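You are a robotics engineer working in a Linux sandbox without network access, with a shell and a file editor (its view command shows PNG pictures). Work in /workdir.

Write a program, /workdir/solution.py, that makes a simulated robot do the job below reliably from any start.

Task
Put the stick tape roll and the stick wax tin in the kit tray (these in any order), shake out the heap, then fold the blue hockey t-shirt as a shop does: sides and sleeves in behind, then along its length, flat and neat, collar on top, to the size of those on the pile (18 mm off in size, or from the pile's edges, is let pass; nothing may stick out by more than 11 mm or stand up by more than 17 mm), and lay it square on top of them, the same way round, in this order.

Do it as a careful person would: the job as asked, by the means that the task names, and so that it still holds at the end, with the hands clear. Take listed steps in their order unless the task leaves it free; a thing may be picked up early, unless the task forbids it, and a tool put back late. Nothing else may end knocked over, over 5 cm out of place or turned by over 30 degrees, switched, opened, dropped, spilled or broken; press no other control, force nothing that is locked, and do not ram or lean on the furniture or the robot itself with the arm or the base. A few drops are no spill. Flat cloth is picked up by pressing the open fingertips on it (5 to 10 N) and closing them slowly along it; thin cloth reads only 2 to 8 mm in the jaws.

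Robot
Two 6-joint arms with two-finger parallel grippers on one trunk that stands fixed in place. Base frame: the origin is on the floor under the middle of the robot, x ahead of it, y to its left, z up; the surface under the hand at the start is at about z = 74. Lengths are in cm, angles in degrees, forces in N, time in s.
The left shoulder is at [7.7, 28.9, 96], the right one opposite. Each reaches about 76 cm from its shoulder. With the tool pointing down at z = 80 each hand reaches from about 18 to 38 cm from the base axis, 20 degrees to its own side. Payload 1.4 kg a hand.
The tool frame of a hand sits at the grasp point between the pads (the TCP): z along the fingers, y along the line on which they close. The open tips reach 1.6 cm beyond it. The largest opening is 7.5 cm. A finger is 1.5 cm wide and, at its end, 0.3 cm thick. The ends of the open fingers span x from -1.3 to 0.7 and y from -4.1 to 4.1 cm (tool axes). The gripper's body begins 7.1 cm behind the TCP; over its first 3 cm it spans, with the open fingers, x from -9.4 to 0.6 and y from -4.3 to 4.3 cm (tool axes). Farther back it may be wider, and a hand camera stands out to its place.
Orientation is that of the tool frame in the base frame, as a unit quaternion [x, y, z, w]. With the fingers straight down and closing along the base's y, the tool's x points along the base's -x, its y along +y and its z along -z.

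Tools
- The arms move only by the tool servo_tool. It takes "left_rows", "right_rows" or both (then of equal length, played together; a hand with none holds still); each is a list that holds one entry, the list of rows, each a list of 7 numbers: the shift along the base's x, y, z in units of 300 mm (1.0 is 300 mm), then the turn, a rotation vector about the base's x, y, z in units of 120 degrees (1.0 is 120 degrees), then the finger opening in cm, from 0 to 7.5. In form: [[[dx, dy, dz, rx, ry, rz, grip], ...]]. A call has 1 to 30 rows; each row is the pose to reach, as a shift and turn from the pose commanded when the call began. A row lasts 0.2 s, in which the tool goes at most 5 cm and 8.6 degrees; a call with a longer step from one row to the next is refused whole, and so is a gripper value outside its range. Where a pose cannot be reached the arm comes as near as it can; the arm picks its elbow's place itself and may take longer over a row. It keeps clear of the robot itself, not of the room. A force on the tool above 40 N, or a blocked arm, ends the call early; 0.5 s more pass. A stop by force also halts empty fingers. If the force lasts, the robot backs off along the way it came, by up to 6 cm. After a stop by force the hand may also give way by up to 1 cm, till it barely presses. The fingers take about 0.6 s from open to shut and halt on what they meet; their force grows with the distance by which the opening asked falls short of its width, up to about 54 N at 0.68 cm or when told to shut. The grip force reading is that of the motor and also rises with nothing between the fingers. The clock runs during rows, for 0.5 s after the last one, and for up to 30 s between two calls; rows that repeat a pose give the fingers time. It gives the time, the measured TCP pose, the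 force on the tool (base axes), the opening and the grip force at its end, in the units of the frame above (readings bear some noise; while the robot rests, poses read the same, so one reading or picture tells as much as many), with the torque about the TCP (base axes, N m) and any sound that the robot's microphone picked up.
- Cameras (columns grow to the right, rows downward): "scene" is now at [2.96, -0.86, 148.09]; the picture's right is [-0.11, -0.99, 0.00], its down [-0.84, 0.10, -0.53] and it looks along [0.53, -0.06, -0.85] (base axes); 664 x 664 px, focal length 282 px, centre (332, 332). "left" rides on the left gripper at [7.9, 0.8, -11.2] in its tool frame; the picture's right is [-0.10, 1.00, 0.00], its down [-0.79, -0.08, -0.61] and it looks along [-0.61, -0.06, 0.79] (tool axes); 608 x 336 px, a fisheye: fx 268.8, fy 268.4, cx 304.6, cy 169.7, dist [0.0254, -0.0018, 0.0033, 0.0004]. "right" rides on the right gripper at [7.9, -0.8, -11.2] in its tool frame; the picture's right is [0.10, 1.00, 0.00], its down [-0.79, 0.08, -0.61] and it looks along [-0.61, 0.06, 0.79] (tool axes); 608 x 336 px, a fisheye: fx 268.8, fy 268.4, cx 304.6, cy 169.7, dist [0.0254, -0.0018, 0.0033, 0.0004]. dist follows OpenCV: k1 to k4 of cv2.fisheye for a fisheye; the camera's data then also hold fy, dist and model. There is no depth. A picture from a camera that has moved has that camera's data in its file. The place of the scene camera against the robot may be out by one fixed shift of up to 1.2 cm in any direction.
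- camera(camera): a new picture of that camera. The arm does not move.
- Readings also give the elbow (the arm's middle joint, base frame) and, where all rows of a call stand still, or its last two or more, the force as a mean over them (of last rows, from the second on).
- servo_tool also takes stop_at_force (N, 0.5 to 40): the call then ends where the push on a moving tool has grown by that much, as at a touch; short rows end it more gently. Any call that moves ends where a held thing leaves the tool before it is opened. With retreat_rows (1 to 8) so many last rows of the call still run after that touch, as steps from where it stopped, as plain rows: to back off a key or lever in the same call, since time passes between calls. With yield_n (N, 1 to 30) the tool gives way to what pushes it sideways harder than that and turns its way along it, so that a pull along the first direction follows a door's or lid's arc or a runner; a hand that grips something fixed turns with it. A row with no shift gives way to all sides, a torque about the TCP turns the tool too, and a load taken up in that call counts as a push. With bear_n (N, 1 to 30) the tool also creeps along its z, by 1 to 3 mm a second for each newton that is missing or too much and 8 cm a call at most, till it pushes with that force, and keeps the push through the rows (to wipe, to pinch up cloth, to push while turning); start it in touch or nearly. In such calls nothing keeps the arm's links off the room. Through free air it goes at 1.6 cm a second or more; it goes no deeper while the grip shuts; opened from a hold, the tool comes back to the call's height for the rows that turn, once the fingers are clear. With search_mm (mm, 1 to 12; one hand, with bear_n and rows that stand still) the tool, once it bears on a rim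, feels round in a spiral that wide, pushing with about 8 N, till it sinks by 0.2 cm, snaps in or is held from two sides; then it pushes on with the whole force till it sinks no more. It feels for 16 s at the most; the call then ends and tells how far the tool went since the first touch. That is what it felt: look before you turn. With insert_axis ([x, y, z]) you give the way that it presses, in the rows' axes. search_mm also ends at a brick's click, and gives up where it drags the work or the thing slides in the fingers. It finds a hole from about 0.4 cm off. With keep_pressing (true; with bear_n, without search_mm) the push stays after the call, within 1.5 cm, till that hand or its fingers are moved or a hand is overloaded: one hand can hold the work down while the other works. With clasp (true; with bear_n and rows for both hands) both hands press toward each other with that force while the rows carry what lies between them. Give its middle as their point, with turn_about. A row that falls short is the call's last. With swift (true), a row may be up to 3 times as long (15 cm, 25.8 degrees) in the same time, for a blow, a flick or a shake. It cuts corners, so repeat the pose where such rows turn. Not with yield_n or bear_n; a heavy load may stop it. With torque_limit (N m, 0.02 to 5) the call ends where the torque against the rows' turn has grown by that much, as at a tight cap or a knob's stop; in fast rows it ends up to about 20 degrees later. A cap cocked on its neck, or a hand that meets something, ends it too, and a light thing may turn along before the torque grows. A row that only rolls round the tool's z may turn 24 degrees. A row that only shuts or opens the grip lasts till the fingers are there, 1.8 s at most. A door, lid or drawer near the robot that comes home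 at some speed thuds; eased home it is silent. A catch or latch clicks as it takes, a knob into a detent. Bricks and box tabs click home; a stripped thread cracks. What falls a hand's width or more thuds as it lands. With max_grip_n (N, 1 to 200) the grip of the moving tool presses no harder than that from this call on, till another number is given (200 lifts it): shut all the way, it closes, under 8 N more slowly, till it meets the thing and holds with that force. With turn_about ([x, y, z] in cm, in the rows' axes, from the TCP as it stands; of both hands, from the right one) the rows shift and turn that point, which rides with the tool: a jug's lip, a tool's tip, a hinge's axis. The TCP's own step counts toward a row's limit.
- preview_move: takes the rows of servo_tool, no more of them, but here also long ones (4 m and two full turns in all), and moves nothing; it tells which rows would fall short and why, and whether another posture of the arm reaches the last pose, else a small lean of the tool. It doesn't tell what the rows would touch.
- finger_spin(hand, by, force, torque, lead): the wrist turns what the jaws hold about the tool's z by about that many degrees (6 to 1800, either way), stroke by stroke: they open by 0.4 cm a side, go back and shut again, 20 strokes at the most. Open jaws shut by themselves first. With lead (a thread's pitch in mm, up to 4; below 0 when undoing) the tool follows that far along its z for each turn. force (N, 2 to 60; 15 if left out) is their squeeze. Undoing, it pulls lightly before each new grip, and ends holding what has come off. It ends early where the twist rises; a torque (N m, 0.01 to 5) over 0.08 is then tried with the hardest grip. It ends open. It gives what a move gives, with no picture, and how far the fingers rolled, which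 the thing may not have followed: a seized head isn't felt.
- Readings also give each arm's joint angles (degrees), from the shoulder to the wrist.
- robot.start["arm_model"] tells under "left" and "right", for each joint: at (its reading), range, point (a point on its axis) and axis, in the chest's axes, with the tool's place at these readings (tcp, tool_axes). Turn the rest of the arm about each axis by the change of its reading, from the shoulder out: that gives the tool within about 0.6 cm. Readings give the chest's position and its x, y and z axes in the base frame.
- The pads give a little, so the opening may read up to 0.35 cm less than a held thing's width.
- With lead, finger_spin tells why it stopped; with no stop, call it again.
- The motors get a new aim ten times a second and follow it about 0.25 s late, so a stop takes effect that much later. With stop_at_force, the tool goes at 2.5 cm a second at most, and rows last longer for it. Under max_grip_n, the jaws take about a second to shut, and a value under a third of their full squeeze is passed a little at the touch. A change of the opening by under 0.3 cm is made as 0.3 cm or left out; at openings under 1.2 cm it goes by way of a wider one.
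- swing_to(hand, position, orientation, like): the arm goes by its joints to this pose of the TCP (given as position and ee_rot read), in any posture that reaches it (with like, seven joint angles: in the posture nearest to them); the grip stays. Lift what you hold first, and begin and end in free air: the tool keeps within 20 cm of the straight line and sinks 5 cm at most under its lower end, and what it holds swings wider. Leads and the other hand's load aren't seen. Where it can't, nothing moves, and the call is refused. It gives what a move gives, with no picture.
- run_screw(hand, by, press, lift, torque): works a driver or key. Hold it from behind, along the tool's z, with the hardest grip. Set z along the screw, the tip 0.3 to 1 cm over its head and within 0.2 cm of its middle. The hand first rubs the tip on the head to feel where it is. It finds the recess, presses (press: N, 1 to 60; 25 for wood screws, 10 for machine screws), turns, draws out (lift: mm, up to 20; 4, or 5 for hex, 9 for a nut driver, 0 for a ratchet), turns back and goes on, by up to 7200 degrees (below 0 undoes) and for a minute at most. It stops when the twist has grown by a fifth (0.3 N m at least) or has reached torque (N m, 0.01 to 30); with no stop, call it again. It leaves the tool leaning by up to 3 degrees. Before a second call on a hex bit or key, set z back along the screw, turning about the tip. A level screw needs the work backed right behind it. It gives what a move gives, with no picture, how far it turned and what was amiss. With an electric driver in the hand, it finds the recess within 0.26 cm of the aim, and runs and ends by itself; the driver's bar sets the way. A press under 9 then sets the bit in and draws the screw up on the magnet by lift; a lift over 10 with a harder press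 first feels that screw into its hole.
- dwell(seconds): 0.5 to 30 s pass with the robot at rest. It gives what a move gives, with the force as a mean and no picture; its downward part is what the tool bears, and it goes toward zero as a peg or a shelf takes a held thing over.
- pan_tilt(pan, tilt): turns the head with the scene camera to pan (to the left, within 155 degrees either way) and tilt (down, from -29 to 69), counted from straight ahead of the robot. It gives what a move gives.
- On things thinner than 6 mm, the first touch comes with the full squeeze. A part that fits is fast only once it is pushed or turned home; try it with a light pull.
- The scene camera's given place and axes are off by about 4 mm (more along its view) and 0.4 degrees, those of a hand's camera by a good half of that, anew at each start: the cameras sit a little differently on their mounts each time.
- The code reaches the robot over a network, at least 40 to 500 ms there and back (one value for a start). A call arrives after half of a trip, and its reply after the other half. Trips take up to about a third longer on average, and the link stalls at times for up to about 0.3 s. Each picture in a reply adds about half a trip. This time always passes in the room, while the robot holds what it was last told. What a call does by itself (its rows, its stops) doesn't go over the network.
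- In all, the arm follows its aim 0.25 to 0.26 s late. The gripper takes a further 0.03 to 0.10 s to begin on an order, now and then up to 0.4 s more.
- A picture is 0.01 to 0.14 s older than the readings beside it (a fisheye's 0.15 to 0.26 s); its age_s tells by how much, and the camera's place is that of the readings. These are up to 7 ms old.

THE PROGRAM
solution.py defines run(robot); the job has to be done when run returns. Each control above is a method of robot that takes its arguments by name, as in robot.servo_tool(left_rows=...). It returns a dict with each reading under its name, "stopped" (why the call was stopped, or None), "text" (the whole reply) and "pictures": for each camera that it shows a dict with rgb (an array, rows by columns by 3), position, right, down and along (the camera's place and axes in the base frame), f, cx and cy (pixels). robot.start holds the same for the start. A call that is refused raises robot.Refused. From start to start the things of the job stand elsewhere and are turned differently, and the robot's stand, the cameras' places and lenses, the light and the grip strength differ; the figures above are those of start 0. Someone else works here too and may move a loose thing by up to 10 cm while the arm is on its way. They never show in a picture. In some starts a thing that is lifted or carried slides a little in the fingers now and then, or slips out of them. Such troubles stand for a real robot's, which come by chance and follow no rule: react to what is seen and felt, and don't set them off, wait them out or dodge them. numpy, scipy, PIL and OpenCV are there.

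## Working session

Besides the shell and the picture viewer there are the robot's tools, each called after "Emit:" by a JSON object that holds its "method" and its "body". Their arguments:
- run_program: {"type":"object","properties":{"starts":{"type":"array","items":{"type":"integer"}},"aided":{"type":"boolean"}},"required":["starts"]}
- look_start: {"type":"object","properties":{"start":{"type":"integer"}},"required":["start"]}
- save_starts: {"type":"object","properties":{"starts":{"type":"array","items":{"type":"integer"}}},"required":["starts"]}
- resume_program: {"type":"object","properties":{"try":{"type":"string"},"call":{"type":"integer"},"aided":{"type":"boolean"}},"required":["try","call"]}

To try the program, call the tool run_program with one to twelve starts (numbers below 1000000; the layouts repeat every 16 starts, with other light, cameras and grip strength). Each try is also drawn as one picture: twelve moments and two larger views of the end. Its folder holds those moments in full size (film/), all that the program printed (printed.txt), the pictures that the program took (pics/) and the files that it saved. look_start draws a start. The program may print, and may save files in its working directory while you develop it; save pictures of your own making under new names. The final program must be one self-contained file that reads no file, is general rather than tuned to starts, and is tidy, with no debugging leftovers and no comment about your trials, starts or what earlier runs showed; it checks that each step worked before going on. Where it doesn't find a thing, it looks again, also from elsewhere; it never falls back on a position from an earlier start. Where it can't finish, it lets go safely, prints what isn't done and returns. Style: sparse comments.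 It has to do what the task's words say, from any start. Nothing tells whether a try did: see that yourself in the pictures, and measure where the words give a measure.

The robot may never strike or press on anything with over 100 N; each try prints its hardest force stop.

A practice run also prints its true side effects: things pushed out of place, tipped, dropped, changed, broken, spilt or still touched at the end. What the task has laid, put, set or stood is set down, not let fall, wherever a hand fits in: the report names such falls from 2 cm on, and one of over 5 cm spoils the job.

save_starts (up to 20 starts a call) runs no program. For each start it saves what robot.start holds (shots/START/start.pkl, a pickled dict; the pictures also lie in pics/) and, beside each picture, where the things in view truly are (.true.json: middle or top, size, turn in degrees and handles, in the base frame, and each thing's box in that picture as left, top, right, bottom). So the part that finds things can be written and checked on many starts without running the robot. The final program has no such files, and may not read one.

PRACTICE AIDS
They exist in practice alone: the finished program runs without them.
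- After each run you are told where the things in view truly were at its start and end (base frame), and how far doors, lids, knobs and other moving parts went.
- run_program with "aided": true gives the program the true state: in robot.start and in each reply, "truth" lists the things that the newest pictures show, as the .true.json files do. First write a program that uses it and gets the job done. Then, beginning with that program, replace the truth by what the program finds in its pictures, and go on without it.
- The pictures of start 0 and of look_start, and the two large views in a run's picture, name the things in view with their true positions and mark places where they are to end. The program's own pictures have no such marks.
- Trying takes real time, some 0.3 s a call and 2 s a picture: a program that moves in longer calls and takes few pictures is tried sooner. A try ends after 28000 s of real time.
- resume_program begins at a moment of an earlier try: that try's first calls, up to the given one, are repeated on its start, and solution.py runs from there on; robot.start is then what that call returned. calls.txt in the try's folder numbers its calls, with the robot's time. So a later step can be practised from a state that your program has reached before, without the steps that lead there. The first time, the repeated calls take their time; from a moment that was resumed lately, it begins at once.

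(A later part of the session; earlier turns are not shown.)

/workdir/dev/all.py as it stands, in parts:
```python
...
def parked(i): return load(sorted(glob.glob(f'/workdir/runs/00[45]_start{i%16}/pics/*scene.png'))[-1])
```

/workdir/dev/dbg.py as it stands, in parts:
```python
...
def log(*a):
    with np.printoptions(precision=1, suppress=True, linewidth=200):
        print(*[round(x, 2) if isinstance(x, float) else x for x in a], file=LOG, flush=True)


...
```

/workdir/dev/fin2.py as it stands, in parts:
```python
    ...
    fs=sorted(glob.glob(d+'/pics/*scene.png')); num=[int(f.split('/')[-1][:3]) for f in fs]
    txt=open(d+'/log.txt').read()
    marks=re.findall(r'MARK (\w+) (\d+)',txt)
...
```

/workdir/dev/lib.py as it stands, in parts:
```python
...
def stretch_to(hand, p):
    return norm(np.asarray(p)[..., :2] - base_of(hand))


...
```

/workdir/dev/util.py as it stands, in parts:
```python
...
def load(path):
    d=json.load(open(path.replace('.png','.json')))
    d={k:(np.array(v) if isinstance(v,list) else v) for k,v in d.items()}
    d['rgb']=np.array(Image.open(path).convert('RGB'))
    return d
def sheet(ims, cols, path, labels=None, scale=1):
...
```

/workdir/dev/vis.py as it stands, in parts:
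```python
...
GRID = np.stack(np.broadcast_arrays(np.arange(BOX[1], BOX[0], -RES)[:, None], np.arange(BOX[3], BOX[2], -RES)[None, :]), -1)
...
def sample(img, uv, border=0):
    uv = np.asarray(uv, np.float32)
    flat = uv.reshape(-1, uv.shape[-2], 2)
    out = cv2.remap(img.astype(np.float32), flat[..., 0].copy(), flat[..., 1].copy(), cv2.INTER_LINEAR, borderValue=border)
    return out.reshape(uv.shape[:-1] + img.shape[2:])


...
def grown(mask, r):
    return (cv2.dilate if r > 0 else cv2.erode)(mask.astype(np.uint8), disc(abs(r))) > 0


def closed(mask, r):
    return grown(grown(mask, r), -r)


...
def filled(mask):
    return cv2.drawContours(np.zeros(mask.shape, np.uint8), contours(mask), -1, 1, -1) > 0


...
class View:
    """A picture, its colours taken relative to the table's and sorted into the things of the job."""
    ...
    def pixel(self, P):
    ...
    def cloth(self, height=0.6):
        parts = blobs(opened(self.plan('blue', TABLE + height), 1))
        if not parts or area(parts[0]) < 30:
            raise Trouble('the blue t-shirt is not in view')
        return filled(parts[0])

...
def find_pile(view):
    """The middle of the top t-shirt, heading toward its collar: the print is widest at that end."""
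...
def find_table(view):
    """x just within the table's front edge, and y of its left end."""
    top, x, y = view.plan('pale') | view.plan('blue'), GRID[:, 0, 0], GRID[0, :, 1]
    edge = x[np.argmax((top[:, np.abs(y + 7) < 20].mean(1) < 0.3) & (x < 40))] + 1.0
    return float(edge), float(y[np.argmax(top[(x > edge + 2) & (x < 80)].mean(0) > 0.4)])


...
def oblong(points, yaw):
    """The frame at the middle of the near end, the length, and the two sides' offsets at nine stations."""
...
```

```bash
cd /workdir; grep -H -E "^  flap|^   first" runs/028_start*/log.txt runs/027_start*/log.txt | sed 's/runs\///; s/\/log.txt//; s/tip.*floor/fl/' | cut -c1-150 | head -90
```

```text
028_start32:  flap right held 3.54 14.87 aim 9.0 flap 3.45 wide 0.92 hem None fl 0.26 pitch -6.86
028_start32:  flap left held 37.89 23.58 aim 9.0 flap 12.2 wide 0.88 hem None fl 0.52 pitch 32.94
028_start32:  flap right held 3.54 14.87 aim 9.0 flap 3.7 wide 0.67 hem 2.0 fl 0.26 pitch -6.86
028_start32:  flap left held 37.89 23.58 aim 9.0 flap 13.75 wide -0.67 hem 2.0 fl 0.52 pitch 32.94
028_start32:   first [ 4.2  6.   6.6  7.   7.5  7.7  7.9  8.1  8.5  8.7  9.2  9.5  9.8 10.   9.5  7.8] [11.4  9. ]
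028_start32:  flap left held 5.32 14.58 aim 11.4 flap 2.75 wide -1.07 hem 3.65 fl -0.07 pitch -6.83
028_start32:  flap right held 38.49 23.23 aim 9.05 flap 10.4 wide 2.28 hem 3.65 fl 0.64 pitch 39.46
028_start32:  flap left held 5.32 14.58 aim 11.4 flap 2.85 wide -1.17 hem 4.55 fl -0.07 pitch -11.72
028_start32:  flap right held 38.49 23.23 aim 9.05 flap 11.1 wide 1.58 hem 4.55 fl 0.64 pitch 43.11
028_start34:  flap right held 2.79 15.26 aim 9.0 flap 5.1 wide -0.34 hem 3.2 fl 0.17 pitch -7.39
028_start34:  flap left held 37.99 23.17 aim 9.0 flap 12.5 wide 0.17 hem 3.2 fl 1.02 pitch 35.76
028_start34:  flap right held 2.79 15.26 aim 9.0 flap 4.15 wide 0.61 hem 3.5 fl 0.17 pitch -7.39
028_start34:  flap left held 37.99 23.17 aim 9.0 flap 13.6 wide -0.93 hem 3.5 fl 1.02 pitch 35.76
028_start34:   first [ 8.7  8.8  9.   9.   9.3  9.3  9.4  9.4  9.5  9.9 10.1 10.3 10.5 11.  11.2  9.1] [9.4 8.2]
028_start34:  flap left held 2.17 15.41 aim 9.4 flap 3.5 wide 1.01 hem 3.05 fl 0.71 pitch -7.78
028_start34:  flap right held 37.46 23.42 aim 8.2 flap 12.75 wide 0.97 hem 3.05 fl 0.25 pitch 39.7
028_start34:  flap left held 2.17 15.41 aim 9.4 flap 4.7 wide -0.19 hem 2.0 fl 0.71 pitch -7.78
028_start34:  flap right held 37.46 23.42 aim 8.2 flap 13.0 wide 0.72 hem 2.0 fl 0.25 pitch 39.7
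028_start36:  flap right held 2.83 15.2 aim 9.0 flap 6.4 wide -1.7 hem 2.95 fl 0.05 pitch -12.07
028_start36:  flap left held 37.61 24.38 aim 9.0 flap 14.0 wide -0.12 hem 2.95 fl 0.17 pitch 31.56
028_start36:  flap right held 2.83 15.2 aim 9.0 flap 4.9 wide -0.2 hem None fl 0.05 pitch -12.07
028_start36:  flap left held 37.61 24.38 aim 9.0 flap 14.4 wide -0.52 hem None fl 0.17 pitch 31.56
028_start36:   first [10.6 10.6 10.6 10.7 10.5 10.5 10.3 10.1  9.9 10.1  9.9 10.1 10.  10.1 10.2 10.1] [7.6 8.6]
028_start36:  flap left held 2.6 15.16 aim 7.6 flap 7.5 wide -1.44 hem 2.15 fl 0.21 pitch -10.76
028_start36:  flap right held 36.77 21.74 aim 8.6 flap 11.4 wide 0.24 hem 2.15 fl 0.24 pitch 31.13
028_start36:  flap left held 2.6 15.16 aim 7.6 flap 6.4 wide -0.34 hem 2.9 fl 0.21 pitch -10.76
028_start36:  flap right held 36.77 21.74 aim 8.6 flap 11.8 wide -0.16 hem 2.9 fl 0.24 pitch 33.09
028_start40:  flap right held 5.63 15.96 aim 9.0 flap 4.6 wide 0.86 hem 4.45 fl 0.45 pitch -2.33
028_start40:  flap left held 38.07 23.53 aim 9.0 flap 11.2 wide 1.83 hem 4.45 fl 0.13 pitch 33.52
028_start40:  flap right held 5.63 15.96 aim 9.0 flap 5.2 wide 0.26 hem 5.55 fl 0.45 pitch -3.49
028_start40:  flap left held 38.07 23.53 aim 9.0 flap 12.05 wide 0.98 hem 5.55 fl 0.13 pitch 37.94
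028_start40:   first [nan 6.4 6.3 6.2 6.  5.9 5.8 5.8 6.3 6.6 6.6 6.9 6.9 6.9 6.9 7.1] [11.4 11.7]
028_start40:  flap left held 5.38 15.09 aim 11.4 flap 2.3 wide -0.11 hem 4.05 fl 0.1 pitch -4.47
028_start40:  flap right held 37.73 23.06 aim 11.7 flap 9.5 wide 0.36 hem 4.05 fl 0.49 pitch 33.82
028_start40:  flap left held 5.38 15.09 aim 11.4 flap 2.0 wide 0.19 hem 5.5 fl 0.1 pitch -5.93
028_start40:  flap right held 37.73 23.06 aim 11.7 flap 9.95 wide -0.09 hem 5.5 fl 0.49 pitch 34.75
028_start44:  flap right held 2.85 14.86 aim 9.0 flap 4.0 wide 0.36 hem 3.25 fl 0.03 pitch -4.85
028_start44:  flap left held 38.4 24.73 aim 9.0 flap 14.05 wide 0.18 hem 3.25 fl 0.72 pitch 34.02
028_start44:  flap right held 2.85 14.86 aim 9.0 flap 4.1 wide 0.26 hem None fl 0.03 pitch -9.43
028_start44:  flap left held 38.4 24.73 aim 9.0 flap 14.3 wide -0.07 hem None fl 0.72 pitch 34.02
028_start44:   first [ 9.8 10.  10.  10.2 10.2 10.2 10.5 10.6 10.4 10.5 10.8 11.2 11.3 11.7 11.8 10.1] [8.3 7.5]
028_start44:   first [ 9.9  9.8 10.  10.3 10.3 10.2 10.5 10.5 10.5 10.4 10.7 11.  11.  11.3 11.3 11.1] [8.3 7.6]
028_start44:  flap left held 1.48 15.47 aim 8.3 flap 5.8 wide -0.13 hem 2.15 fl 0.61 pitch -5.8
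028_start44:  flap right held 37.77 23.75 aim 7.6 flap 14.0 wide 0.65 hem 2.15 fl 0.31 pitch 40.58
028_start44:  flap left held 1.48 15.47 aim 8.3 flap 5.55 wide 0.12 hem 1.75 fl 0.61 pitch -5.8
028_start44:  flap right held 37.77 23.75 aim 7.6 flap 14.0 wide 0.65 hem 1.75 fl 0.31 pitch 40.58
028_start46:  flap right held 7.36 14.86 aim 9.0 flap 4.0 wide 0.36 hem 4.65 fl 0.17 pitch -0.83
028_start46:  flap left held 38.77 23.21 aim 9.0 flap 11.5 wide 1.21 hem 4.65 fl -0.3 pitch 31.58
028_start46:  flap right held 7.36 14.86 aim 9.0 flap 3.25 wide 1.11 hem 7.9 fl 0.17 pitch -0.83
028_start46:  flap left held 38.77 23.21 aim 9.0 flap 12.25 wide 0.46 hem 7.9 fl -0.3 pitch 39.12
028_start46:   first [nan 7.1 7.1 7.2 6.8 6.4 6.1 5.7 6.4 6.7 6.8 7.1 7.  7.5 7.9 6.8] [11.1 11.6]
028_start46:   first [nan 7.  7.  7.  6.7 6.4 6.  5.6 6.3 6.7 6.7 7.  6.9 7.4 7.9 6.7] [11.3 11.6]
028_start46:   first [nan 7.  7.1 7.  6.7 6.4 6.  5.7 6.3 6.5 6.7 6.8 6.9 7.4 7.9 6.7] [11.2 11.6]
028_start71:  flap right held 1.61 14.27 aim 9.0 flap 2.8 wide 0.97 hem None fl 0.28 pitch -10.72
028_start71:  flap left held 37.18 23.07 aim 9.0 flap 12.3 wide 0.27 hem None fl 0.43 pitch 30.0
028_start71:  flap right held 1.61 14.27 aim 9.0 flap 3.6 wide 0.17 hem None fl 0.28 pitch -10.72
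028_start71:  flap left held 37.18 23.07 aim 9.0 flap 13.0 wide -0.43 hem None fl 0.43 pitch 30.0
028_start71:   first [6.7 7.2 7.4 7.6 7.9 7.9 8.1 8.3 8.4 8.6 8.8 8.8 8.9 9.  9.  6.6] [11.   9.7]
028_start71:  flap left held 1.83 14.79 aim 11.0 flap 2.45 wide -0.16 hem 1.1 fl 0.19 pitch -6.94
028_start71:  flap right held 38.37 23.72 aim 9.75 flap 10.5 wide 1.97 hem 1.1 fl 0.33 pitch 39.44
028_start71:  flap left held 1.83 14.79 aim 11.0 flap 3.05 wide -0.76 hem 1.45 fl 0.19 pitch -10.27
028_start71:  flap right held 38.37 23.72 aim 9.75 flap 11.65 wide 0.82 hem 1.45 fl 0.33 pitch 40.95
```

```bash
cd /workdir; grep -H -E "^(PACKET|TOW|TRIM|END|back|BODY)|^tow " runs/028_start{36,44,71}/log.txt runs/027_start*/log.txt | sed 's/runs\///; s/\/log.txt//; s/real=[0-9]* //; s/ F \[.*//' | cut -c1-170; python3 - <<E
import json
for i in range(16):
    t=json.load(open(f'/workdir/shots/{i}/pics/000_scene.true.json'))['things']
    print(i,[(x['name'][:22],[round(v) for v in x.get('middle',x.get('top',[0]))[:2]],x.get('turn')) for x in t if 'red' in x['name'] or 'pile' in x['name']])
E
```

```text
028_start36:BODY [ 26.2 -18.6] -2.0 0.24 sleeves [9.3 9.3] hem 36.1 collar 3.75
028_start36:BODY [ 26.2 -18.5] -2.0 0.24 sleeves [9.3 9.3] hem 36.1 collar 3.75
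028_start36:PACKET [48.   0.7] 175.32 [23.7 21.6] print 63.94 pile [ 42.7 -63.3] 15.95 
028_start36:back 0 [0, 13, 28, 53, 88, 135, 194, 265, 349, 446]
028_start36:tow      t=310.2 right tip [ 57.1 -45.6  79.7] cmd [ 57.1 -45.6  79.7]
028_start36:TOW 32 guess [21.  23.9] 46.07 seen [18.8 24.2] 51.57 cover 0.76
028_start36:tow      t=313.5 right tip [ 49.3 -62.5  82.8] cmd [ 49.7 -62.5  82.5]
028_start36:TOW 15 guess [12.6  8.7] 23.78 seen [12.9  9.5] 23.28 cover 0.62
028_start36:tow      t=315.9 right tip [ 43.8 -70.2  82.4] cmd [ 43.3 -69.7  81.6]
028_start36:TOW 7 guess [6.8 3. ] 11.36 seen [7.5 3.8] 12.61 cover 0.68
028_start36:tow      t=318.3 right tip [ 35.3 -74.8  81.8] cmd [ 34.9 -74.2  81.1]
028_start36:TOW 0 guess [ 0.5 -0.6] -3.5 seen [-1.6  0.4] 1.62 cover 0.76
028_start36:PACKET AT [ 42.  -62.8] 17.17 0.81
028_start36:END [-0.5  0.7] -0.38 error 0.81 tug 0.68 [-10.1   7.8] [-0.1 -0.2]
028_start44:BODY [ 27.2 -17.5] -2.25 0.09 sleeves [9.4 9.6] hem 36.45 collar 3.63
028_start44:BODY [ 27.2 -17.5] -2.25 0.09 sleeves [9.4 9.6] hem 36.5 collar 3.63
028_start44:PACKET [49.6 -0.3] 175.4 [24.4 21.6] print 60.31 pile [ 48.8 -63.6] 22.68 
028_start44:back 0 [0, 15, 33, 61, 100, 150, 213, 289, 377, 479]
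028_start44:tow      t=395.0 right tip [ 61.2 -43.4  80.5] cmd [ 61.2 -43.4  80.5]
028_start44:TOW 32 guess [21.7 23.2] 44.16 seen [21.3 23.8] 47.72 cover 0.79
028_start44:tow      t=398.4 right tip [ 53.4 -61.1  82.5] cmd [ 53.6 -61.   82.5]
028_start44:TOW 15 guess [13.2  8.6] 18.9 seen [12.7  8.8] 19.71 cover 0.7
028_start44:tow      t=401.3 right tip [ 48.4 -68.1  81.6] cmd [ 48.6 -68.2  81.7]
028_start44:TOW 7 guess [6.9 3. ] 10.22 seen [8.3 4.5] 11.03 cover 0.67
028_start44:tow      t=404.2 right tip [ 40.5 -74.6  81.1] cmd [ 40.5 -74.6  81.1]
028_start44:TOW 0 guess [ 0.5 -0.7] -3.5 seen [1.4 0.6] -2.38 cover 0.79
028_start44:TRIM [-0.5 -1.4] seen [0.3 0.4] -5.06 cover 0.83
028_start44:TRIM [ 0.7 -1.1] seen [-0.3 -0.1] -2.56 cover 0.81
028_start44:PACKET AT [ 48.4 -63.8] 23.78 0.85
028_start44:END [-0.4 -0.1] -0.5 error 0.5 tug 0.35 [-10.5  -2.6] [ 0.1 -0.1]
028_start71:BODY [24.  -1.7] 0.0 0.82 sleeves [3.8 5.9] hem 34.05 collar 3.62
028_start71:BODY [23.  -1.3] -3.0 0.67 sleeves [9.7 9.8] hem 34.55 collar 3.38
028_start71:PACKET [48.1  2.5] 197.02 [23.7 21. ] print 59.44 pile [ 57.7 -62.5] -21.06 
028_start71:back 0 [0, 12, 30, 62, 108, 171, 249, 343, 452, 576]
028_start71:tow      t=400.1 right tip [ 70.8 -47.7  81.2] cmd [ 70.8 -47.7  81.2]
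028_start71:TOW 32 guess [ 5.7 28.3] 79.22 seen [ 3.6 28.6] 69.53 cover 0.84
028_start71:tow      t=402.6 right tip [ 67.2 -64.6  81.9] cmd [ 67.3 -64.7  82.3]
028_start71:TOW 15 guess [ 7.7 11.7] 61.51 seen [ 9.3 13.3] 46.01 cover 0.8
028_start71:tow      t=404.7 right tip [ 61.7 -73.7  81.2] cmd [ 61.7 -73.7  81.4]
028_start71:TOW 7 guess [7.9 2.7] 41.92 seen [11.4  4.1] 42.42 cover 0.66
028_start71:tow      t=408.6 right tip [ 44.6 -66.8  81.3] cmd [ 44.  -66.6  80.9]
028_start71:TOW 0 guess [ 0.4 -0.6] -3.5 seen [ 2.9 -1.2] -8.5 cover 0.81
028_start71:TRIM [-2.  -0.6] seen [ 1.4 -2.1] -6.44 cover 0.72
028_start71:PACKET AT [ 55.7 -63.6] -28.27 0.85
028_start71:END [-1.4 -1.7] -8.81 error 3.81 tug 2.88 [-10.2  -7.5] [ 1.5 -1.6]
028_start71:PACKET AT [ 55.2 -64.1] -26.52 0.78
028_start71:END [-1.8 -2.3] -7.06 error 4.02 tug 3.27 [-10.2  -7.5] [ 1.2 -1.1]
028_start71:PACKET AT [ 54.8 -63.9] -27.15 0.76
028_start71:END [-2.2 -2.3] -7.69 error 4.18 tug 3.32 [-10.2  -7.5] [ 1.3 -1.3]
028_start71:PACKET AT [ 54.7 -64.8] -25.71 0.73
028_start71:END [-2.  -3.2] -6.25 error 4.69 tug 4.08 [-10.2  -7.5] [ 0.9 -0.7]
0 []
1 []
2 []
3 []
4 []
5 []
6 []
7 []
8 []
9 []
10 []
11 []
12 []
13 []
14 []
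15 []
```

```bash
cd /workdir; cat > /tmp/p.py <<E
import os
os.environ['MODS']='lib vis things moves fold heap tow dbg'
exec(open('/workdir/dev/all.py').read())
import json
for i in range(16):
    t=json.load(open(f'/workdir/shots/{i}/pics/000_scene.true.json'))['things']
    if i==0: print([x['name'] for x in t])
    try:
        v=View(parked(i)); P=find_pile(v); print(i,P.o,round(P.yaw,1),round(stretch_to('right',P.o),1),find_table(v))
    except Exception as e: print(i,e)
E
python3 /tmp/p.py; R=runs/028_start71/tags; ls $R | grep -E "^0(39|4)" | grep png | tr '\n' ' '; RES=0.2 Z=77 BOX="(25,85,-90,-25)" python3 dev/show.py 5 $(ls $R/*tow*png) $(ls $R/*end*png | head -3) $(ls $R/*tug*png | head -3)
```

```text
['stick tape roll', 'tray', 'stick wax tin', 'blue hockey t-shirt', 'kit tray']
0 [ 48.8 -54.2] -6.1 49.1 (29.0, 54.5)
1 [ 46.2 -72.2] 26.2 58.3 (24.0, 50.5)
2 [ 43.4 -65.3] 16.7 51.5 (19.25, 60.0)
3 [ 49.1 -68. ] 2.3 57.5 (23.75, 54.0)
4 [ 42.3 -61.7] 15.4 48.1 (23.5, 60.0)
5 [ 56.7 -68.8] -3.6 63.8 (29.25, 45.75)
6 [ 52.6 -62.9] 2.5 57.0 (28.25, 50.75)
7 [ 58.6 -61. ] -20.3 61.1 (24.5, 60.0)
8 [ 60.4 -55.9] -22.0 60.2 (28.0, 56.25)
9 [ 52.5 -63.8] -3.5 57.5 (23.5, 60.0)
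10 [ 42.3 -70.7] -25.8 54.5 (23.25, 50.25)
11 [ 40.  -61.1] -3.0 46.1 (23.5, 54.5)
12 [ 47.4 -62.5] 22.3 52.6 (23.0, 59.75)
13 [ 55.2 -63.2] -22.2 59.3 (27.75, 55.0)
14 [ 47. -74.] -4.7 60.1 (28.25, 45.75)
15 [ 37.1 -80.4] 12.3 59.2 (19.0, 45.25)
0400_tow_scene.png 0402_tow_scene.png 0404_tow_scene.png 0408_tow_scene.png 0416_end_scene.png 0416_look_scene.png 0440_tug_scene.png 0447_end_scene.png 0447_look_scene.png 0462_tug_scene.png 0469_end_scene.png 0469_look_scene.png 0485_tug_scene.png 0492_end_scene.png 0492_look_scene.png 
```

View /workdir/v/a.png

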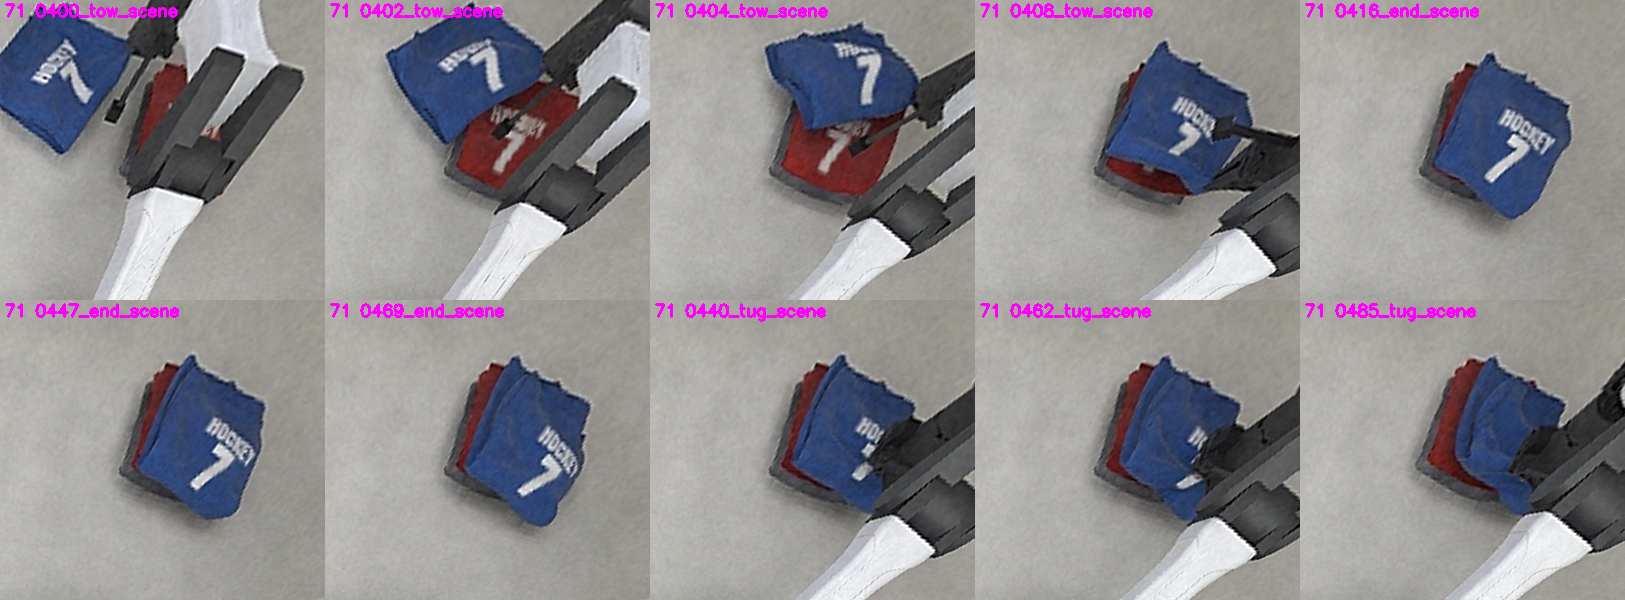

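```bash
cd /workdir; python3 - <<E
import json
t=json.load(open('/workdir/shots/7/pics/000_scene.true.json'))['things']
print([x for x in t if 'blue' in x['name']])
E
grep -E "PTS (packet|tow|end)" runs/028_start{36,44,71}/log.txt | cut -c1-190; grep -l "^END" runs/0*/log.txt; grep -H -E "^(PACKET|END|TOW 0|TRIM)" runs/02[3-7]_start*/log.txt | cut -c1-170 | head -40
```

```text
[{'name': 'blue hockey t-shirt', 'centre': [51.5, -13.6, 74.2], 'corners': [[62.8, -41.7, 74.3], [65.5, 13.1, 74.3], [26.5, 5.8, 74.2], [24.7, -30.6, 74.2]], 'top_z': 74.7, 'own_corners': [[24.7, -30.6, 74.2], [26.5, 5.8, 74.2], [65.5, 13.1, 74.3], [62.8, -41.7, 74.3]], 'lies_open': 1.0, 'neck': [73.9, -14.7, 74.2], 'box': [269, 257, 433, 378]}]
runs/028_start36/log.txt:  PTS packet t=279 hR(25.0,-0.3,75.0) hL(25.5,6.8,75.8) sL(32.5,-1.9,75.4) sR(33.9,3.9,75.4) nk(24.6,3.5,75.0) top 77.8
runs/028_start36/log.txt:  PTS tow t=310 hR(54.3,-23.3,74.9) hL(61.3,-26.2,75.7) sL(51.0,-30.4,75.4) sR(55.9,-33.0,75.4) nk(58.8,-25.4,74.9) top 81.6
runs/028_start36/log.txt:  PTS tow t=314 hR(57.6,-41.9,74.9) hL(62.0,-48.1,75.6) sL(51.2,-46.6,75.9) sR(54.6,-50.9,77.0) nk(60.4,-46.1,75.0) top 84.4
runs/028_start36/log.txt:  PTS tow t=316 hR(55.8,-50.5,75.9) hL(58.9,-56.6,76.1) sL(48.8,-53.5,79.7) sR(51.2,-58.5,79.5) nk(56.6,-55.5,75.7) top 84.1
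runs/028_start36/log.txt:  PTS tow t=318 hR(51.9,-57.3,79.1) hL(53.7,-64.3,79.9) sL(43.9,-59.5,79.6) sR(45.1,-64.9,79.5) nk(52.8,-62.7,79.4) top 83.4
runs/028_start36/log.txt:  PTS end t=325 hR(51.9,-57.3,79.1) hL(53.7,-64.3,79.9) sL(43.9,-59.5,79.6) sR(45.1,-64.9,79.5) nk(52.8,-62.7,79.4) top 81.7
runs/028_start44/log.txt:  PTS packet t=362 hR(25.4,0.9,74.9) hL(26.2,5.1,75.3) sL(35.4,-0.4,75.8) sR(38.5,1.7,75.2) nk(26.0,1.4,75.2) top 77.8
runs/028_start44/log.txt:  PTS tow t=395 hR(58.2,-20.7,74.9) hL(62.4,-22.5,75.3) sL(55.0,-30.3,75.9) sR(56.1,-33.6,75.0) nk(59.5,-22.5,75.0) top 81.1
runs/028_start44/log.txt:  PTS tow t=398 hR(62.0,-39.3,75.0) hL(64.5,-43.2,75.4) sL(54.8,-45.7,77.2) sR(54.4,-48.5,78.2) nk(62.2,-41.9,74.9) top 83.3
runs/028_start44/log.txt:  PTS tow t=401 hR(60.8,-47.2,74.9) hL(62.2,-51.3,75.2) sL(52.7,-51.8,80.3) sR(51.5,-54.7,79.0) nk(59.1,-50.5,75.4) top 82.3
runs/028_start44/log.txt:  PTS tow t=404 hR(57.7,-55.1,79.0) hL(59.1,-59.8,79.3) sL(48.1,-59.2,80.2) sR(46.4,-61.8,79.0) nk(56.6,-58.8,78.7) top 81.9
runs/028_start44/log.txt:  PTS end t=416 hR(56.8,-56.1,79.1) hL(58.3,-60.6,79.3) sL(47.2,-60.4,80.2) sR(45.6,-63.1,79.0) nk(55.8,-59.7,78.7) top 81.5
runs/028_start71/log.txt:  PTS packet t=367 hR(27.6,-7.3,74.7) hL(25.2,-0.9,74.9) sL(36.6,-1.8,76.3) sR(37.3,-0.9,75.0) nk(25.8,-2.5,74.7) top 78.6
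runs/028_start71/log.txt:  PTS tow t=400 hR(73.0,-24.8,74.7) hL(78.5,-28.9,75.0) sL(68.8,-34.5,76.3) sR(68.4,-35.6,75.0) nk(77.5,-28.2,74.9) top 81.8
runs/028_start71/log.txt:  PTS tow t=403 hR(77.3,-42.7,74.7) hL(80.9,-48.7,75.0) sL(70.3,-50.2,77.1) sR(69.6,-51.2,76.1) nk(80.2,-47.7,74.9) top 82.2
runs/028_start71/log.txt:  PTS tow t=405 hR(78.0,-54.0,75.1) hL(78.8,-61.2,75.0) sL(69.9,-60.1,80.0) sR(68.7,-60.1,79.3) nk(78.3,-60.6,75.2) top 81.7
runs/028_start71/log.txt:  PTS tow t=409 hR(69.5,-63.7,78.9) hL(65.5,-70.1,79.1) sL(58.6,-62.1,80.1) sR(57.8,-61.3,79.2) nk(65.5,-69.6,79.3) top 83.0
runs/028_start71/log.txt:  PTS end t=416 hR(67.3,-63.9,78.8) hL(63.4,-70.4,79.1) sL(56.3,-62.4,80.0) sR(55.5,-61.6,79.1) nk(63.3,-69.9,79.3) top 81.9
runs/028_start71/log.txt:  PTS end t=447 hR(66.9,-64.0,78.8) hL(62.7,-70.8,79.1) sL(55.6,-63.0,79.7) sR(55.1,-61.9,79.1) nk(61.5,-71.2,79.3) top 81.9
runs/028_start71/log.txt:  PTS end t=470 hR(66.7,-64.0,78.8) hL(62.5,-71.2,79.1) sL(55.1,-63.8,79.8) sR(54.9,-62.1,79.1) nk(59.8,-72.6,79.2) top 82.0
runs/028_start71/log.txt:  PTS end t=492 hR(66.7,-64.6,78.9) hL(62.3,-72.1,79.2) sL(54.5,-65.2,80.0) sR(54.9,-62.8,79.1) nk(58.9,-74.0,78.4) top 82.1
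runs/011_start12/log.txt
runs/011_start2/log.txt
runs/014_start1/log.txt
runs/014_start12/log.txt
runs/014_start2/log.txt
runs/018_start2/log.txt
runs/020_start11/log.txt
runs/020_start15/log.txt
runs/020_start9/log.txt
runs/021_start12/log.txt
runs/021_start4/log.txt
runs/022_start1/log.txt
runs/022_start12/log.txt
runs/022_start15/log.txt
runs/022_start2/log.txt
runs/022_start3/log.txt
runs/022_start4/log.txt
runs/023_start1/log.txt
runs/023_start12/log.txt
runs/023_start15/log.txt
runs/023_start2/log.txt
runs/023_start3/log.txt
runs/023_start4/log.txt
runs/028_start36/log.txt
runs/028_start44/log.txt
runs/028_start71/log.txt
runs/023_start1/log.txt:PACKET [48.8 -4.2] 184.54 [22.6 21.1] print 62.0 pile [ 45.9 -72.3] 26.57 
runs/023_start1/log.txt:TOW 0 guess [ 0.4 -0.6] -3.5 seen [ 0.4 -0.6] -3.5 cover 0.56
runs/023_start1/log.txt:END [3.4 0.8] -4.88 0.57
runs/023_start12/log.txt:PACKET [48.5 -1.1] 188.02 [24.5 20.5] print 60.19 pile [ 47.2 -62.4] 21.93 
runs/023_start12/log.txt:TOW 0 guess [ 0.4 -0.7] -3.5 seen [0.5 0.1] -2.13 cover 0.75
runs/023_start12/log.txt:TRIM [-0.  -0.6] seen [0.2 0. ] -4.0 cover 0.79
runs/023_start12/log.txt:TRIM [ 0.5 -0.6] seen [ 0.8 -0.4] 1.44 cover 0.8
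runs/023_start12/log.txt:TRIM [-0.9  0. ] seen [-0.  -0.5] -0.44 cover 0.79
runs/023_start12/log.txt:END [-0.  -0.5] -0.94 0.82
runs/023_start15/log.txt:PACKET [42.3  0.1] 181.59 [23.2 22.5] print 55.94 pile [ 36.6 -80.7] 10.89 
runs/023_start15/log.txt:TOW 0 guess [ 0.5 -0.6] -3.5 seen [ 1.8 -1.5] -4.75 cover 0.72
runs/023_start15/log.txt:TRIM [-0.7 -0.3] seen [ 1.6 -1.5] -6.5 cover 0.71
runs/023_start15/log.txt:TRIM [-0.3 -0.5] seen [ 1.3 -2.3] -6.5 cover 0.72
runs/023_start15/log.txt:END [ 3.8 -1.8] -8.88 0.66
runs/023_start2/log.txt:PACKET [45.5 -0.4] 172.35 [23.8 22.5] print 63.88 pile [ 43.6 -65.3] 17.5 
runs/023_start2/log.txt:TOW 0 guess [ 0.5 -0.6] -3.5 seen [-0.5  0.5] -2.75 cover 0.73
runs/023_start2/log.txt:TRIM [ 0.9 -0.4] seen [-0.6  0.1] -1.94 cover 0.74
runs/023_start2/log.txt:TRIM [ 0.8 -0. ] seen [-0.5  0.1] 0.44 cover 0.73
runs/023_start2/log.txt:END [0.3 0.2] -0.31 0.78
runs/023_start3/log.txt:PACKET [49.8  1.3] 187.04 [24.  20.2] print 61.81 pile [ 49.  -68.2] 2.96 
runs/023_start3/log.txt:TOW 0 guess [ 0.4 -0.6] -3.5 seen [0.1 0.9] -0.19 cover 0.7
runs/023_start3/log.txt:TRIM [-0.2 -0.7] seen [0.1 0.9] -1.63 cover 0.7
runs/023_start3/log.txt:TRIM [-0.1 -0.9] seen [-0.4  0.6] -0.38 cover 0.69
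runs/023_start3/log.txt:END [-0.2  0.9] -4.88 0.76
runs/023_start4/log.txt:PACKET [49.9  1.5] 189.45 [23.6 19. ] print 59.5 pile [ 42.3 -61.7] 15.95 
runs/023_start4/log.txt:TOW 0 guess [ 0.4 -0.6] -3.5 seen [-1.   0.3] -2.13 cover 0.75
runs/023_start4/log.txt:TRIM [ 1.1 -0. ] seen [-1.   0.3] -2.25 cover 0.76
runs/023_start4/log.txt:TRIM [ 1.1 -0.1] seen [-1.1  0.1] -0.56 cover 0.74
runs/023_start4/log.txt:TRIM [0.9 0.3] seen [-1.1 -0.2] 0.56 cover 0.7
runs/023_start4/log.txt:END [0.8 0. ] 1.94 0.78
runs/024_start1/log.txt:PACKET [48.9 -3.2] 182.02 [23.2 21.5] print 63.44 pile [ 46.  -72.4] 26.19 
runs/024_start1/log.txt:TOW 0 guess [ 0.5 -0.6] -3.5 seen [0.6 0.6] -4.25 cover 0.91
runs/024_start1/log.txt:TRIM [ 0.5 -1.2] seen [0.5 0.2] -2.25 cover 0.91
runs/024_start1/log.txt:TRIM [ 0.1 -0.6] seen [ 0. -1.] 2.12 cover 0.91
runs/024_start1/log.txt:PACKET AT [ 46.3 -73.5] 29.6 0.89
runs/024_start15/log.txt:PACKET [44.   0.7] 175.3 [23.1 21.9] print 58.69 pile [ 36.7 -80.7] 10.28 
runs/024_start15/log.txt:TOW 0 guess [ 0.5 -0.6] -3.5 seen [3.5 0.3] -2.25 cover 0.8
runs/024_start15/log.txt:TRIM [-2.4 -1.8] seen [ 1.4 -1.6] -8.5 cover 0.83
runs/024_start15/log.txt:TRIM [ 0.  -0.7] seen [ 1.4 -1.8] -5.56 cover 0.82
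runs/024_start15/log.txt:PACKET AT [ 38.3 -82.4] 6.63 0.9
```

```bash
cd /workdir; grep -H -E "^(PACKET |TOW|END|TRIM)|^tow |PTS (tow|packet|end)" runs/024_start{15,1}/log.txt runs/023_start{3,15}/log.txt | sed 's/runs\///; s/\/log.txt//; s/real=[0-9]* //; s/ F \[.*//; s/sL.*nk/nk/' | cut -c1-140; diff <(sed -n '/^def stack/,/^def corner/p' dev_old6/tow.py) <(sed -n '/^def stack/,/^def corner/p' dev/tow.py) | head -30
```

```text
024_start15:  PTS packet t=282 hR(22.1,-1.6,76.2) hL(27.1,12.7,75.0) nk(23.1,1.5,76.1) top 78.2
024_start15:PACKET [44.   0.7] 175.3 [23.1 21.9] print 58.69 pile [ 36.7 -80.7] 10.28 
024_start15:  PTS tow t=319 hR(53.9,-37.7,76.2) hL(64.7,-48.3,74.8) nk(56.1,-40.4,76.1) top 79.9
024_start15:tow      t=318.6 right tip [ 53.6 -62.7  79. ] cmd [ 53.6 -62.7  79. ]
024_start15:TOW 32 guess [21.9 25.2] 44.69 seen [21.2 28.9] 53.31 cover 0.81
024_start15:  PTS tow t=322 hR(57.4,-64.6,76.2) hL(58.5,-79.7,74.9) nk(57.3,-68.1,76.1) top 83.3
024_start15:tow      t=322.1 right tip [ 41.8 -84.   83. ] cmd [ 41.2 -83.8  82.5]
024_start15:TOW 15 guess [12.4  8.6] 16.51 seen [12.4  6.7] 14.64 cover 0.71
024_start15:  PTS tow t=324 hR(54.5,-71.5,75.8) hL(52.0,-85.9,77.8) nk(52.8,-74.6,76.8) top 81.8
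024_start15:tow      t=324.4 right tip [ 33.4 -86.3  81.5] cmd [ 33.1 -86.3  81.6]
024_start15:TOW 7 guess [6.5 3.4] -1.61 seen [5.8 3.3] -3.61 cover 0.65
024_start15:  PTS tow t=326 hR(51.4,-75.6,79.8) hL(49.0,-89.7,78.3) nk(49.3,-78.8,79.7) top 81.9
024_start15:tow      t=326.5 right tip [ 29.5 -91.4  81.6] cmd [ 28.7 -91.3  81.1]
024_start15:TOW 0 guess [ 0.5 -0.6] -3.5 seen [3.5 0.3] -2.25 cover 0.8
024_start15:TRIM [-2.4 -1.8] seen [ 1.4 -1.6] -8.5 cover 0.83
024_start15:TRIM [ 0.  -0.7] seen [ 1.4 -1.8] -5.56 cover 0.82
024_start15:PACKET AT [ 38.3 -82.4] 6.63 0.9
024_start1:  PTS packet t=294 hR(26.6,-9.5,75.1) hL(26.5,-4.4,75.7) nk(30.0,-1.8,76.1) top 80.1
024_start1:PACKET [48.9 -3.2] 182.02 [23.2 21.5] print 63.44 pile [ 46.  -72.4] 26.19 
024_start1:  PTS tow t=325 hR(54.7,-31.2,75.0) hL(59.4,-33.5,75.6) nk(62.9,-34.3,75.4) top 82.2
024_start1:tow      t=324.8 right tip [ 57.3 -53.6  80.3] cmd [ 57.3 -53.6  80.3]
024_start1:TOW 32 guess [23.3 23.3] 33.25 seen [23.2 22.4] 33.88 cover 0.86
024_start1:  PTS tow t=328 hR(57.2,-49.2,75.0) hL(60.4,-53.6,75.5) nk(63.0,-56.1,75.3) top 84.0
024_start1:tow      t=327.8 right tip [ 49.6 -70.5  82.2] cmd [ 49.8 -70.4  82. ]
024_start1:TOW 15 guess [13.   8.6] 11.35 seen [13.   8.2] 10.6 cover 0.79
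024_start1:  PTS tow t=330 hR(56.1,-55.9,75.7) hL(57.8,-61.6,75.4) nk(58.9,-64.5,75.4) top 83.3
024_start1:tow      t=330.0 right tip [ 44.4 -77.1  81.4] cmd [ 44.6 -77.1  81.1]
024_start1:TOW 7 guess [6.6 3.3] 1.85 seen [7.  4.2] 3.85 cover 0.8
024_start1:  PTS tow t=332 hR(53.5,-62.9,79.1) hL(55.5,-68.5,79.5) nk(56.8,-71.7,79.4) top 82.3
024_start1:tow      t=332.4 right tip [ 39.6 -83.8  80.6] cmd [ 39.5 -83.8  80.6]
024_start1:TOW 0 guess [ 0.5 -0.6] -3.5 seen [0.6 0.6] -4.25 cover 0.91
024_start1:TRIM [ 0.5 -1.2] seen [0.5 0.2] -2.25 cover 0.91
024_start1:TRIM [ 0.1 -0.6] seen [ 0. -1.] 2.12 cover 0.91
024_start1:PACKET AT [ 46.3 -73.5] 29.6 0.89
023_start3:  PTS packet t=288 hR(27.0,-3.7,74.9) hL(28.2,0.1,75.6) nk(27.1,-0.5,76.1) top 78.2
023_start3:PACKET [49.8  1.3] 187.04 [24.  20.2] print 61.81 pile [ 49.  -68.2] 2.96 
023_start3:  PTS tow t=319 hR(67.0,-31.5,74.9) hL(70.6,-35.0,75.3) nk(70.6,-34.5,75.5) top 82.9
023_start3:tow      t=318.7 right tip [ 67.8 -52.4  81.2] cmd [ 67.8 -52.4  81.2]
023_start3:TOW 32 guess [18.5 24.8] 68.07 seen [19.2 22.1] 66.69 cover 0.69
023_start3:  PTS tow t=321 hR(70.4,-50.1,74.9) hL(70.4,-55.0,75.3) nk(70.7,-54.8,75.6) top 83.0
023_start3:tow      t=321.0 right tip [ 55.4 -66.6  81.7] cmd [ 55.  -66.4  82.1]
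023_start3:TOW 15 guess [13.1  7.9] 29.15 seen [13.1  7.9] 29.15 cover 0.6
023_start3:  PTS tow t=323 hR(65.6,-57.8,74.9) hL(65.1,-61.7,76.1) nk(64.5,-62.2,77.4) top 82.3
023_start3:tow      t=322.8 right tip [ 46.9 -70.7  80.7] cmd [ 46.5 -70.6  81.2]
023_start3:TOW 7 guess [7.1 2.4] 13.29 seen [7.1 2.4] 13.29 cover 0.58
023_start3:  PTS tow t=325 hR(60.8,-62.2,79.1) hL(59.1,-66.1,79.7) nk(58.1,-67.1,79.8) top 82.6
023_start3:tow      t=324.6 right tip [ 38.5 -72.   80.4] cmd [ 37.6 -71.6  80.7]
023_start3:TOW 0 guess [ 0.4 -0.6] -3.5 seen [0.1 0.9] -0.19 cover 0.7
023_start3:TRIM [-0.2 -0.7] seen [0.1 0.9] -1.63 cover 0.7
023_start3:TRIM [-0.1 -0.9] seen [-0.4  0.6] -0.38 cover 0.69
023_start3:  PTS end t=331 hR(60.1,-62.6,79.1) hL(58.4,-66.4,79.7) nk(57.4,-67.4,79.8) top 81.9
023_start3:END [-0.2  0.9] -4.88 0.76
023_start3:  PTS end2 t=369 hR(60.1,-62.6,79.1) hL(58.4,-66.4,79.7) nk(57.4,-67.4,79.9) top 81.2
023_start15:  PTS packet t=291 hR(20.8,-2.8,75.7) hL(26.1,10.3,74.5) nk(19.8,-2.2,75.5) top 77.9
023_start15:PACKET [42.3  0.1] 181.59 [23.2 22.5] print 55.94 pile [ 36.6 -80.7] 10.89 
023_start15:  PTS tow t=327 hR(54.4,-39.2,75.5) hL(62.0,-51.4,74.5) nk(55.6,-38.9,75.2) top 81.2
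023_start15:tow      t=327.4 right tip [ 52.4 -62.2  79.6] cmd [ 52.4 -62.2  79.6]
023_start15:TOW 32 guess [21.  25.1] 43.74 seen [19.6 28.4] 50.17 cover 0.72
023_start15:  PTS tow t=331 hR(57.7,-64.3,75.5) hL(56.7,-78.6,74.9) nk(58.8,-64.7,75.1) top 83.2
023_start15:tow      t=330.7 right tip [ 43.  -82.2  82.2] cmd [ 42.7 -82.2  82.4]
023_start15:TOW 15 guess [12.5  9.2] 19.14 seen [12.4  8.4] 14.01 cover 0.7
023_start15:  PTS tow t=333 hR(55.2,-72.4,75.0) hL(51.5,-85.2,77.6) nk(55.3,-73.1,75.0) top 82.5
023_start15:tow      t=333.1 right tip [ 36.6 -87.3  81.5] cmd [ 35.8 -87.4  81.6]
023_start15:TOW 7 guess [6.4 3.4] 3.54 seen [6.7 3.9] 0.41 cover 0.64
023_start15:  PTS tow t=335 hR(51.9,-78.9,78.3) hL(47.0,-91.8,77.4) nk(52.3,-80.1,78.5) top 82.9
023_start15:tow      t=335.2 right tip [ 31.  -92.8  81.8] cmd [ 30.1 -92.5  81. ]
023_start15:TOW 0 guess [ 0.5 -0.6] -3.5 seen [ 1.8 -1.5] -4.75 cover 0.72
023_start15:TRIM [-0.7 -0.3] seen [ 1.6 -1.5] -6.5 cover 0.71
023_start15:TRIM [-0.3 -0.5] seen [ 1.3 -2.3] -6.5 cover 0.72
023_start15:  PTS end t=344 hR(51.2,-80.1,78.8) hL(46.2,-92.4,76.4) nk(51.7,-81.3,79.0) top 81.7
023_start15:END [ 3.8 -1.8] -8.88 0.66
023_start15:  PTS end2 t=387 hR(51.3,-80.2,78.8) hL(46.1,-92.4,76.2) nk(51.9,-81.6,78.9) top 81.5
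```

```bash
cd /workdir; grep -E "PTS (down|look|packet)|OBLONG|PACKET|sights|HEM" runs/028_start40/log.txt | tail -12 | cut -c1-170; grep -E "PTS (down|look|packet)|OBLONG|PACKET|sights|HEM" runs/028_start32/log.txt | tail -12 | cut -c1-170; R=runs/028_start; RES=0.11 Z=75.5 BOX="(18,62,-22,22)" python3 dev/show.py 4 ${R}40/tags/0498_look_scene.png $(ls ${R}40/tags/*down*png) ${R}40/tags/0544_look_scene.png  ${R}32/tags/0509_look_scene.png
```

```text
OBLONG [30.5 -5.5] 2.98 31.6 print 0.0 
HEM draw 14 [27.5 -6.1] 2.98 span 8.96 393.69
HEM [31.7 -9. ] 8.21
  sights left 9.25 0.4 [11.3  9.4]
  sights right None 0.8 [11.  -9.4]
  sights left 6.9 0.7 [8.9 9. ]
  sights right 6.25 1.0 [ 7.2 -9.7]
  PTS down t=536 hR(30.5,-17.3,75.3) hL(30.0,-5.7,76.3) sL(38.4,-12.6,74.9) sR(36.4,-10.8,74.4) nk(36.1,-5.3,78.8) top 79.5
  PTS look t=545 hR(30.5,-17.4,75.1) hL(29.8,-6.0,76.0) sL(38.4,-12.6,74.9) sR(36.4,-10.8,74.5) nk(31.3,-5.8,77.5) top 81.4
OBLONG [51.2 -6.9] 188.36 23.62 print 59.12 
  PTS packet t=547 hR(30.5,-17.4,75.1) hL(29.8,-6.0,76.0) sL(38.4,-12.6,74.9) sR(36.4,-10.8,74.5) nk(31.3,-5.8,77.5) top 81.4
PACKET [51.2 -6.9] 188.36 [23.6 23.1] print 58.0 pile [ 61.6 -57.2] -22.56 
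OBLONG [33.7 -6.9] 20.45 26.04 print 0.0 
HEM draw 18 [29.6 -8.8] 20.45 span 7.86 370.94
HEM [33.2 -7.5] 22.33
  sights left 10.35 1.6 [11.3  7.6]
  sights right 8.65 3.1 [11.4 -8.2]
  sights left 6.95 3.0 [8.  6.6]
  sights right 7.35 2.8 [10. -9.]
  PTS down t=498 hR(34.4,-14.5,76.6) hL(31.3,-4.3,74.9) sL(36.3,-7.4,74.5) sR(39.0,-4.4,74.4) nk(38.7,-3.4,78.2) top 79.5
  PTS look t=509 hR(34.2,-14.6,76.0) hL(31.3,-4.4,74.6) sL(36.3,-7.4,74.5) sR(39.0,-4.4,74.4) nk(29.1,-7.5,75.6) top 78.2
OBLONG [52.4 -1. ] 199.79 23.64 print 57.88 
  PTS packet t=512 hR(34.2,-14.6,76.0) hL(31.3,-4.4,74.6) sL(36.3,-7.4,74.5) sR(39.0,-4.4,74.4) nk(29.1,-7.5,75.6) top 78.2
PACKET [52.4 -1.1] 199.79 [23.6 22.2] print 56.69 pile [ 48.6 -53.5] -5.96 
```

View /workdir/v/a.png

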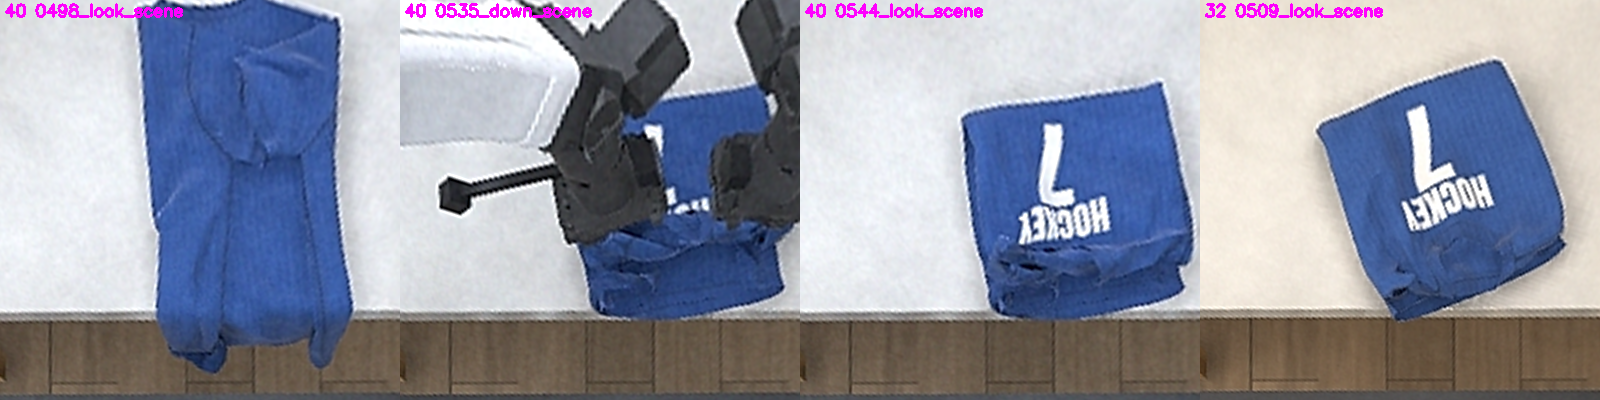

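```bash
cd /workdir; grep -l "MARK smooth" runs/*/log.txt; cat > /tmp/r.py <<'E'
import os,re,glob
os.environ['MODS']='lib vis things moves fold heap tow dbg'
exec(open('/workdir/dev/all.py').read())
ims=[];labs=[]
for f in sorted(glob.glob('/workdir/runs/02*/tags/*_packet_scene.png')):
    d=f.split('/tags')[0]; t=open(d+'/log.txt').read()
    m=re.findall(r'PTS packet t=\d+ .*nk\(([^)]*)\) top ([\d.]+)',t)
    if not m: continue
    v=View(load(f))
    try: mask=filled(closed(v.cloth(1.2),8))
    except Exception: continue
    F,L,sides=oblong(GRID[mask],180)
    if not 19<L<29: continue
    a,b=np.meshgrid(np.arange(-1,27,0.125),np.arange(-13,13,0.125),indexing='ij')
    uv=v.pixel(F(a,b,1.8))
    sh=np.log(sample(v.colour[...,2],uv)+0.01); blue=sample(v.masks['blue'],uv)>0.9
    zone=grown(blue,-7)&(a>15)&(a<L-2.5)
    g=cv2.GaussianBlur(sh,(0,0),2)
    e=np.hypot(cv2.Sobel(g,cv2.CV_32F,1,0),cv2.Sobel(g,cv2.CV_32F,0,1))
    pr=~blue&(a>2)&(a<L-2)&(np.abs(b)<8)
    r=e[zone].mean()
    print(d[-12:],'top',m[0][1],'nk z',m[0][0].split(',')[-1],'L %.1f W %.1f'%(L,np.median(np.diff(sides))),'rough %.3f'%r,'sd %.3f'%g[zone].std(),'print end %.1f'%np.percentile(a[pr],99))
    ims.append(np.clip(sample(v.pic['rgb'],uv)*1.15,0,255).astype(np.uint8)[::-1,::-1].copy()); labs.append('%s %s %.2f'%(d.split('/')[-1].replace('_start',':'),m[0][1],r))
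sheet(ims,8,'/workdir/v/a.png',labs)
E
python3 /tmp/r.py
```

```text
runs/mock_start1/log.txt
runs/mock_start2/log.txt
runs/mock_start3/log.txt
s/023_start1 top 78.6 nk z 77.8 L 22.6 W 21.1 rough 0.088 sd 0.108 print end 16.9
/023_start12 top 77.6 nk z 74.7 L 24.7 W 20.5 rough 0.072 sd 0.088 print end 14.9
/023_start15 top 77.9 nk z 75.5 L 23.0 W 22.5 rough 0.058 sd 0.080 print end 16.2
s/023_start2 top 77.6 nk z 75.3 L 23.8 W 22.4 rough 0.054 sd 0.069 print end 14.9
s/023_start3 top 78.2 nk z 76.1 L 24.0 W 20.2 rough 0.070 sd 0.082 print end 15.1
s/023_start4 top 77.9 nk z 76.7 L 23.7 W 19.0 rough 0.069 sd 0.066 print end 15.5
s/024_start1 top 80.1 nk z 76.1 L 23.2 W 21.5 rough 0.104 sd 0.100 print end 15.9
/024_start15 top 78.2 nk z 76.1 L 23.1 W 21.8 rough 0.063 sd 0.067 print end 14.6
/028_start32 top 78.2 nk z 75.6 L 23.8 W 22.6 rough 0.086 sd 0.081 print end 15.5
/028_start36 top 77.8 nk z 75.0 L 23.7 W 21.6 rough 0.045 sd 0.049 print end 15.8
/028_start40 top 81.4 nk z 77.5 L 23.6 W 23.1 rough 0.162 sd 0.183 print end 15.5
/028_start44 top 77.8 nk z 75.2 L 24.4 W 21.6 rough 0.077 sd 0.079 print end 15.1
/028_start71 top 78.6 nk z 74.7 L 23.7 W 21.0 rough 0.072 sd 0.087 print end 15.1
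```

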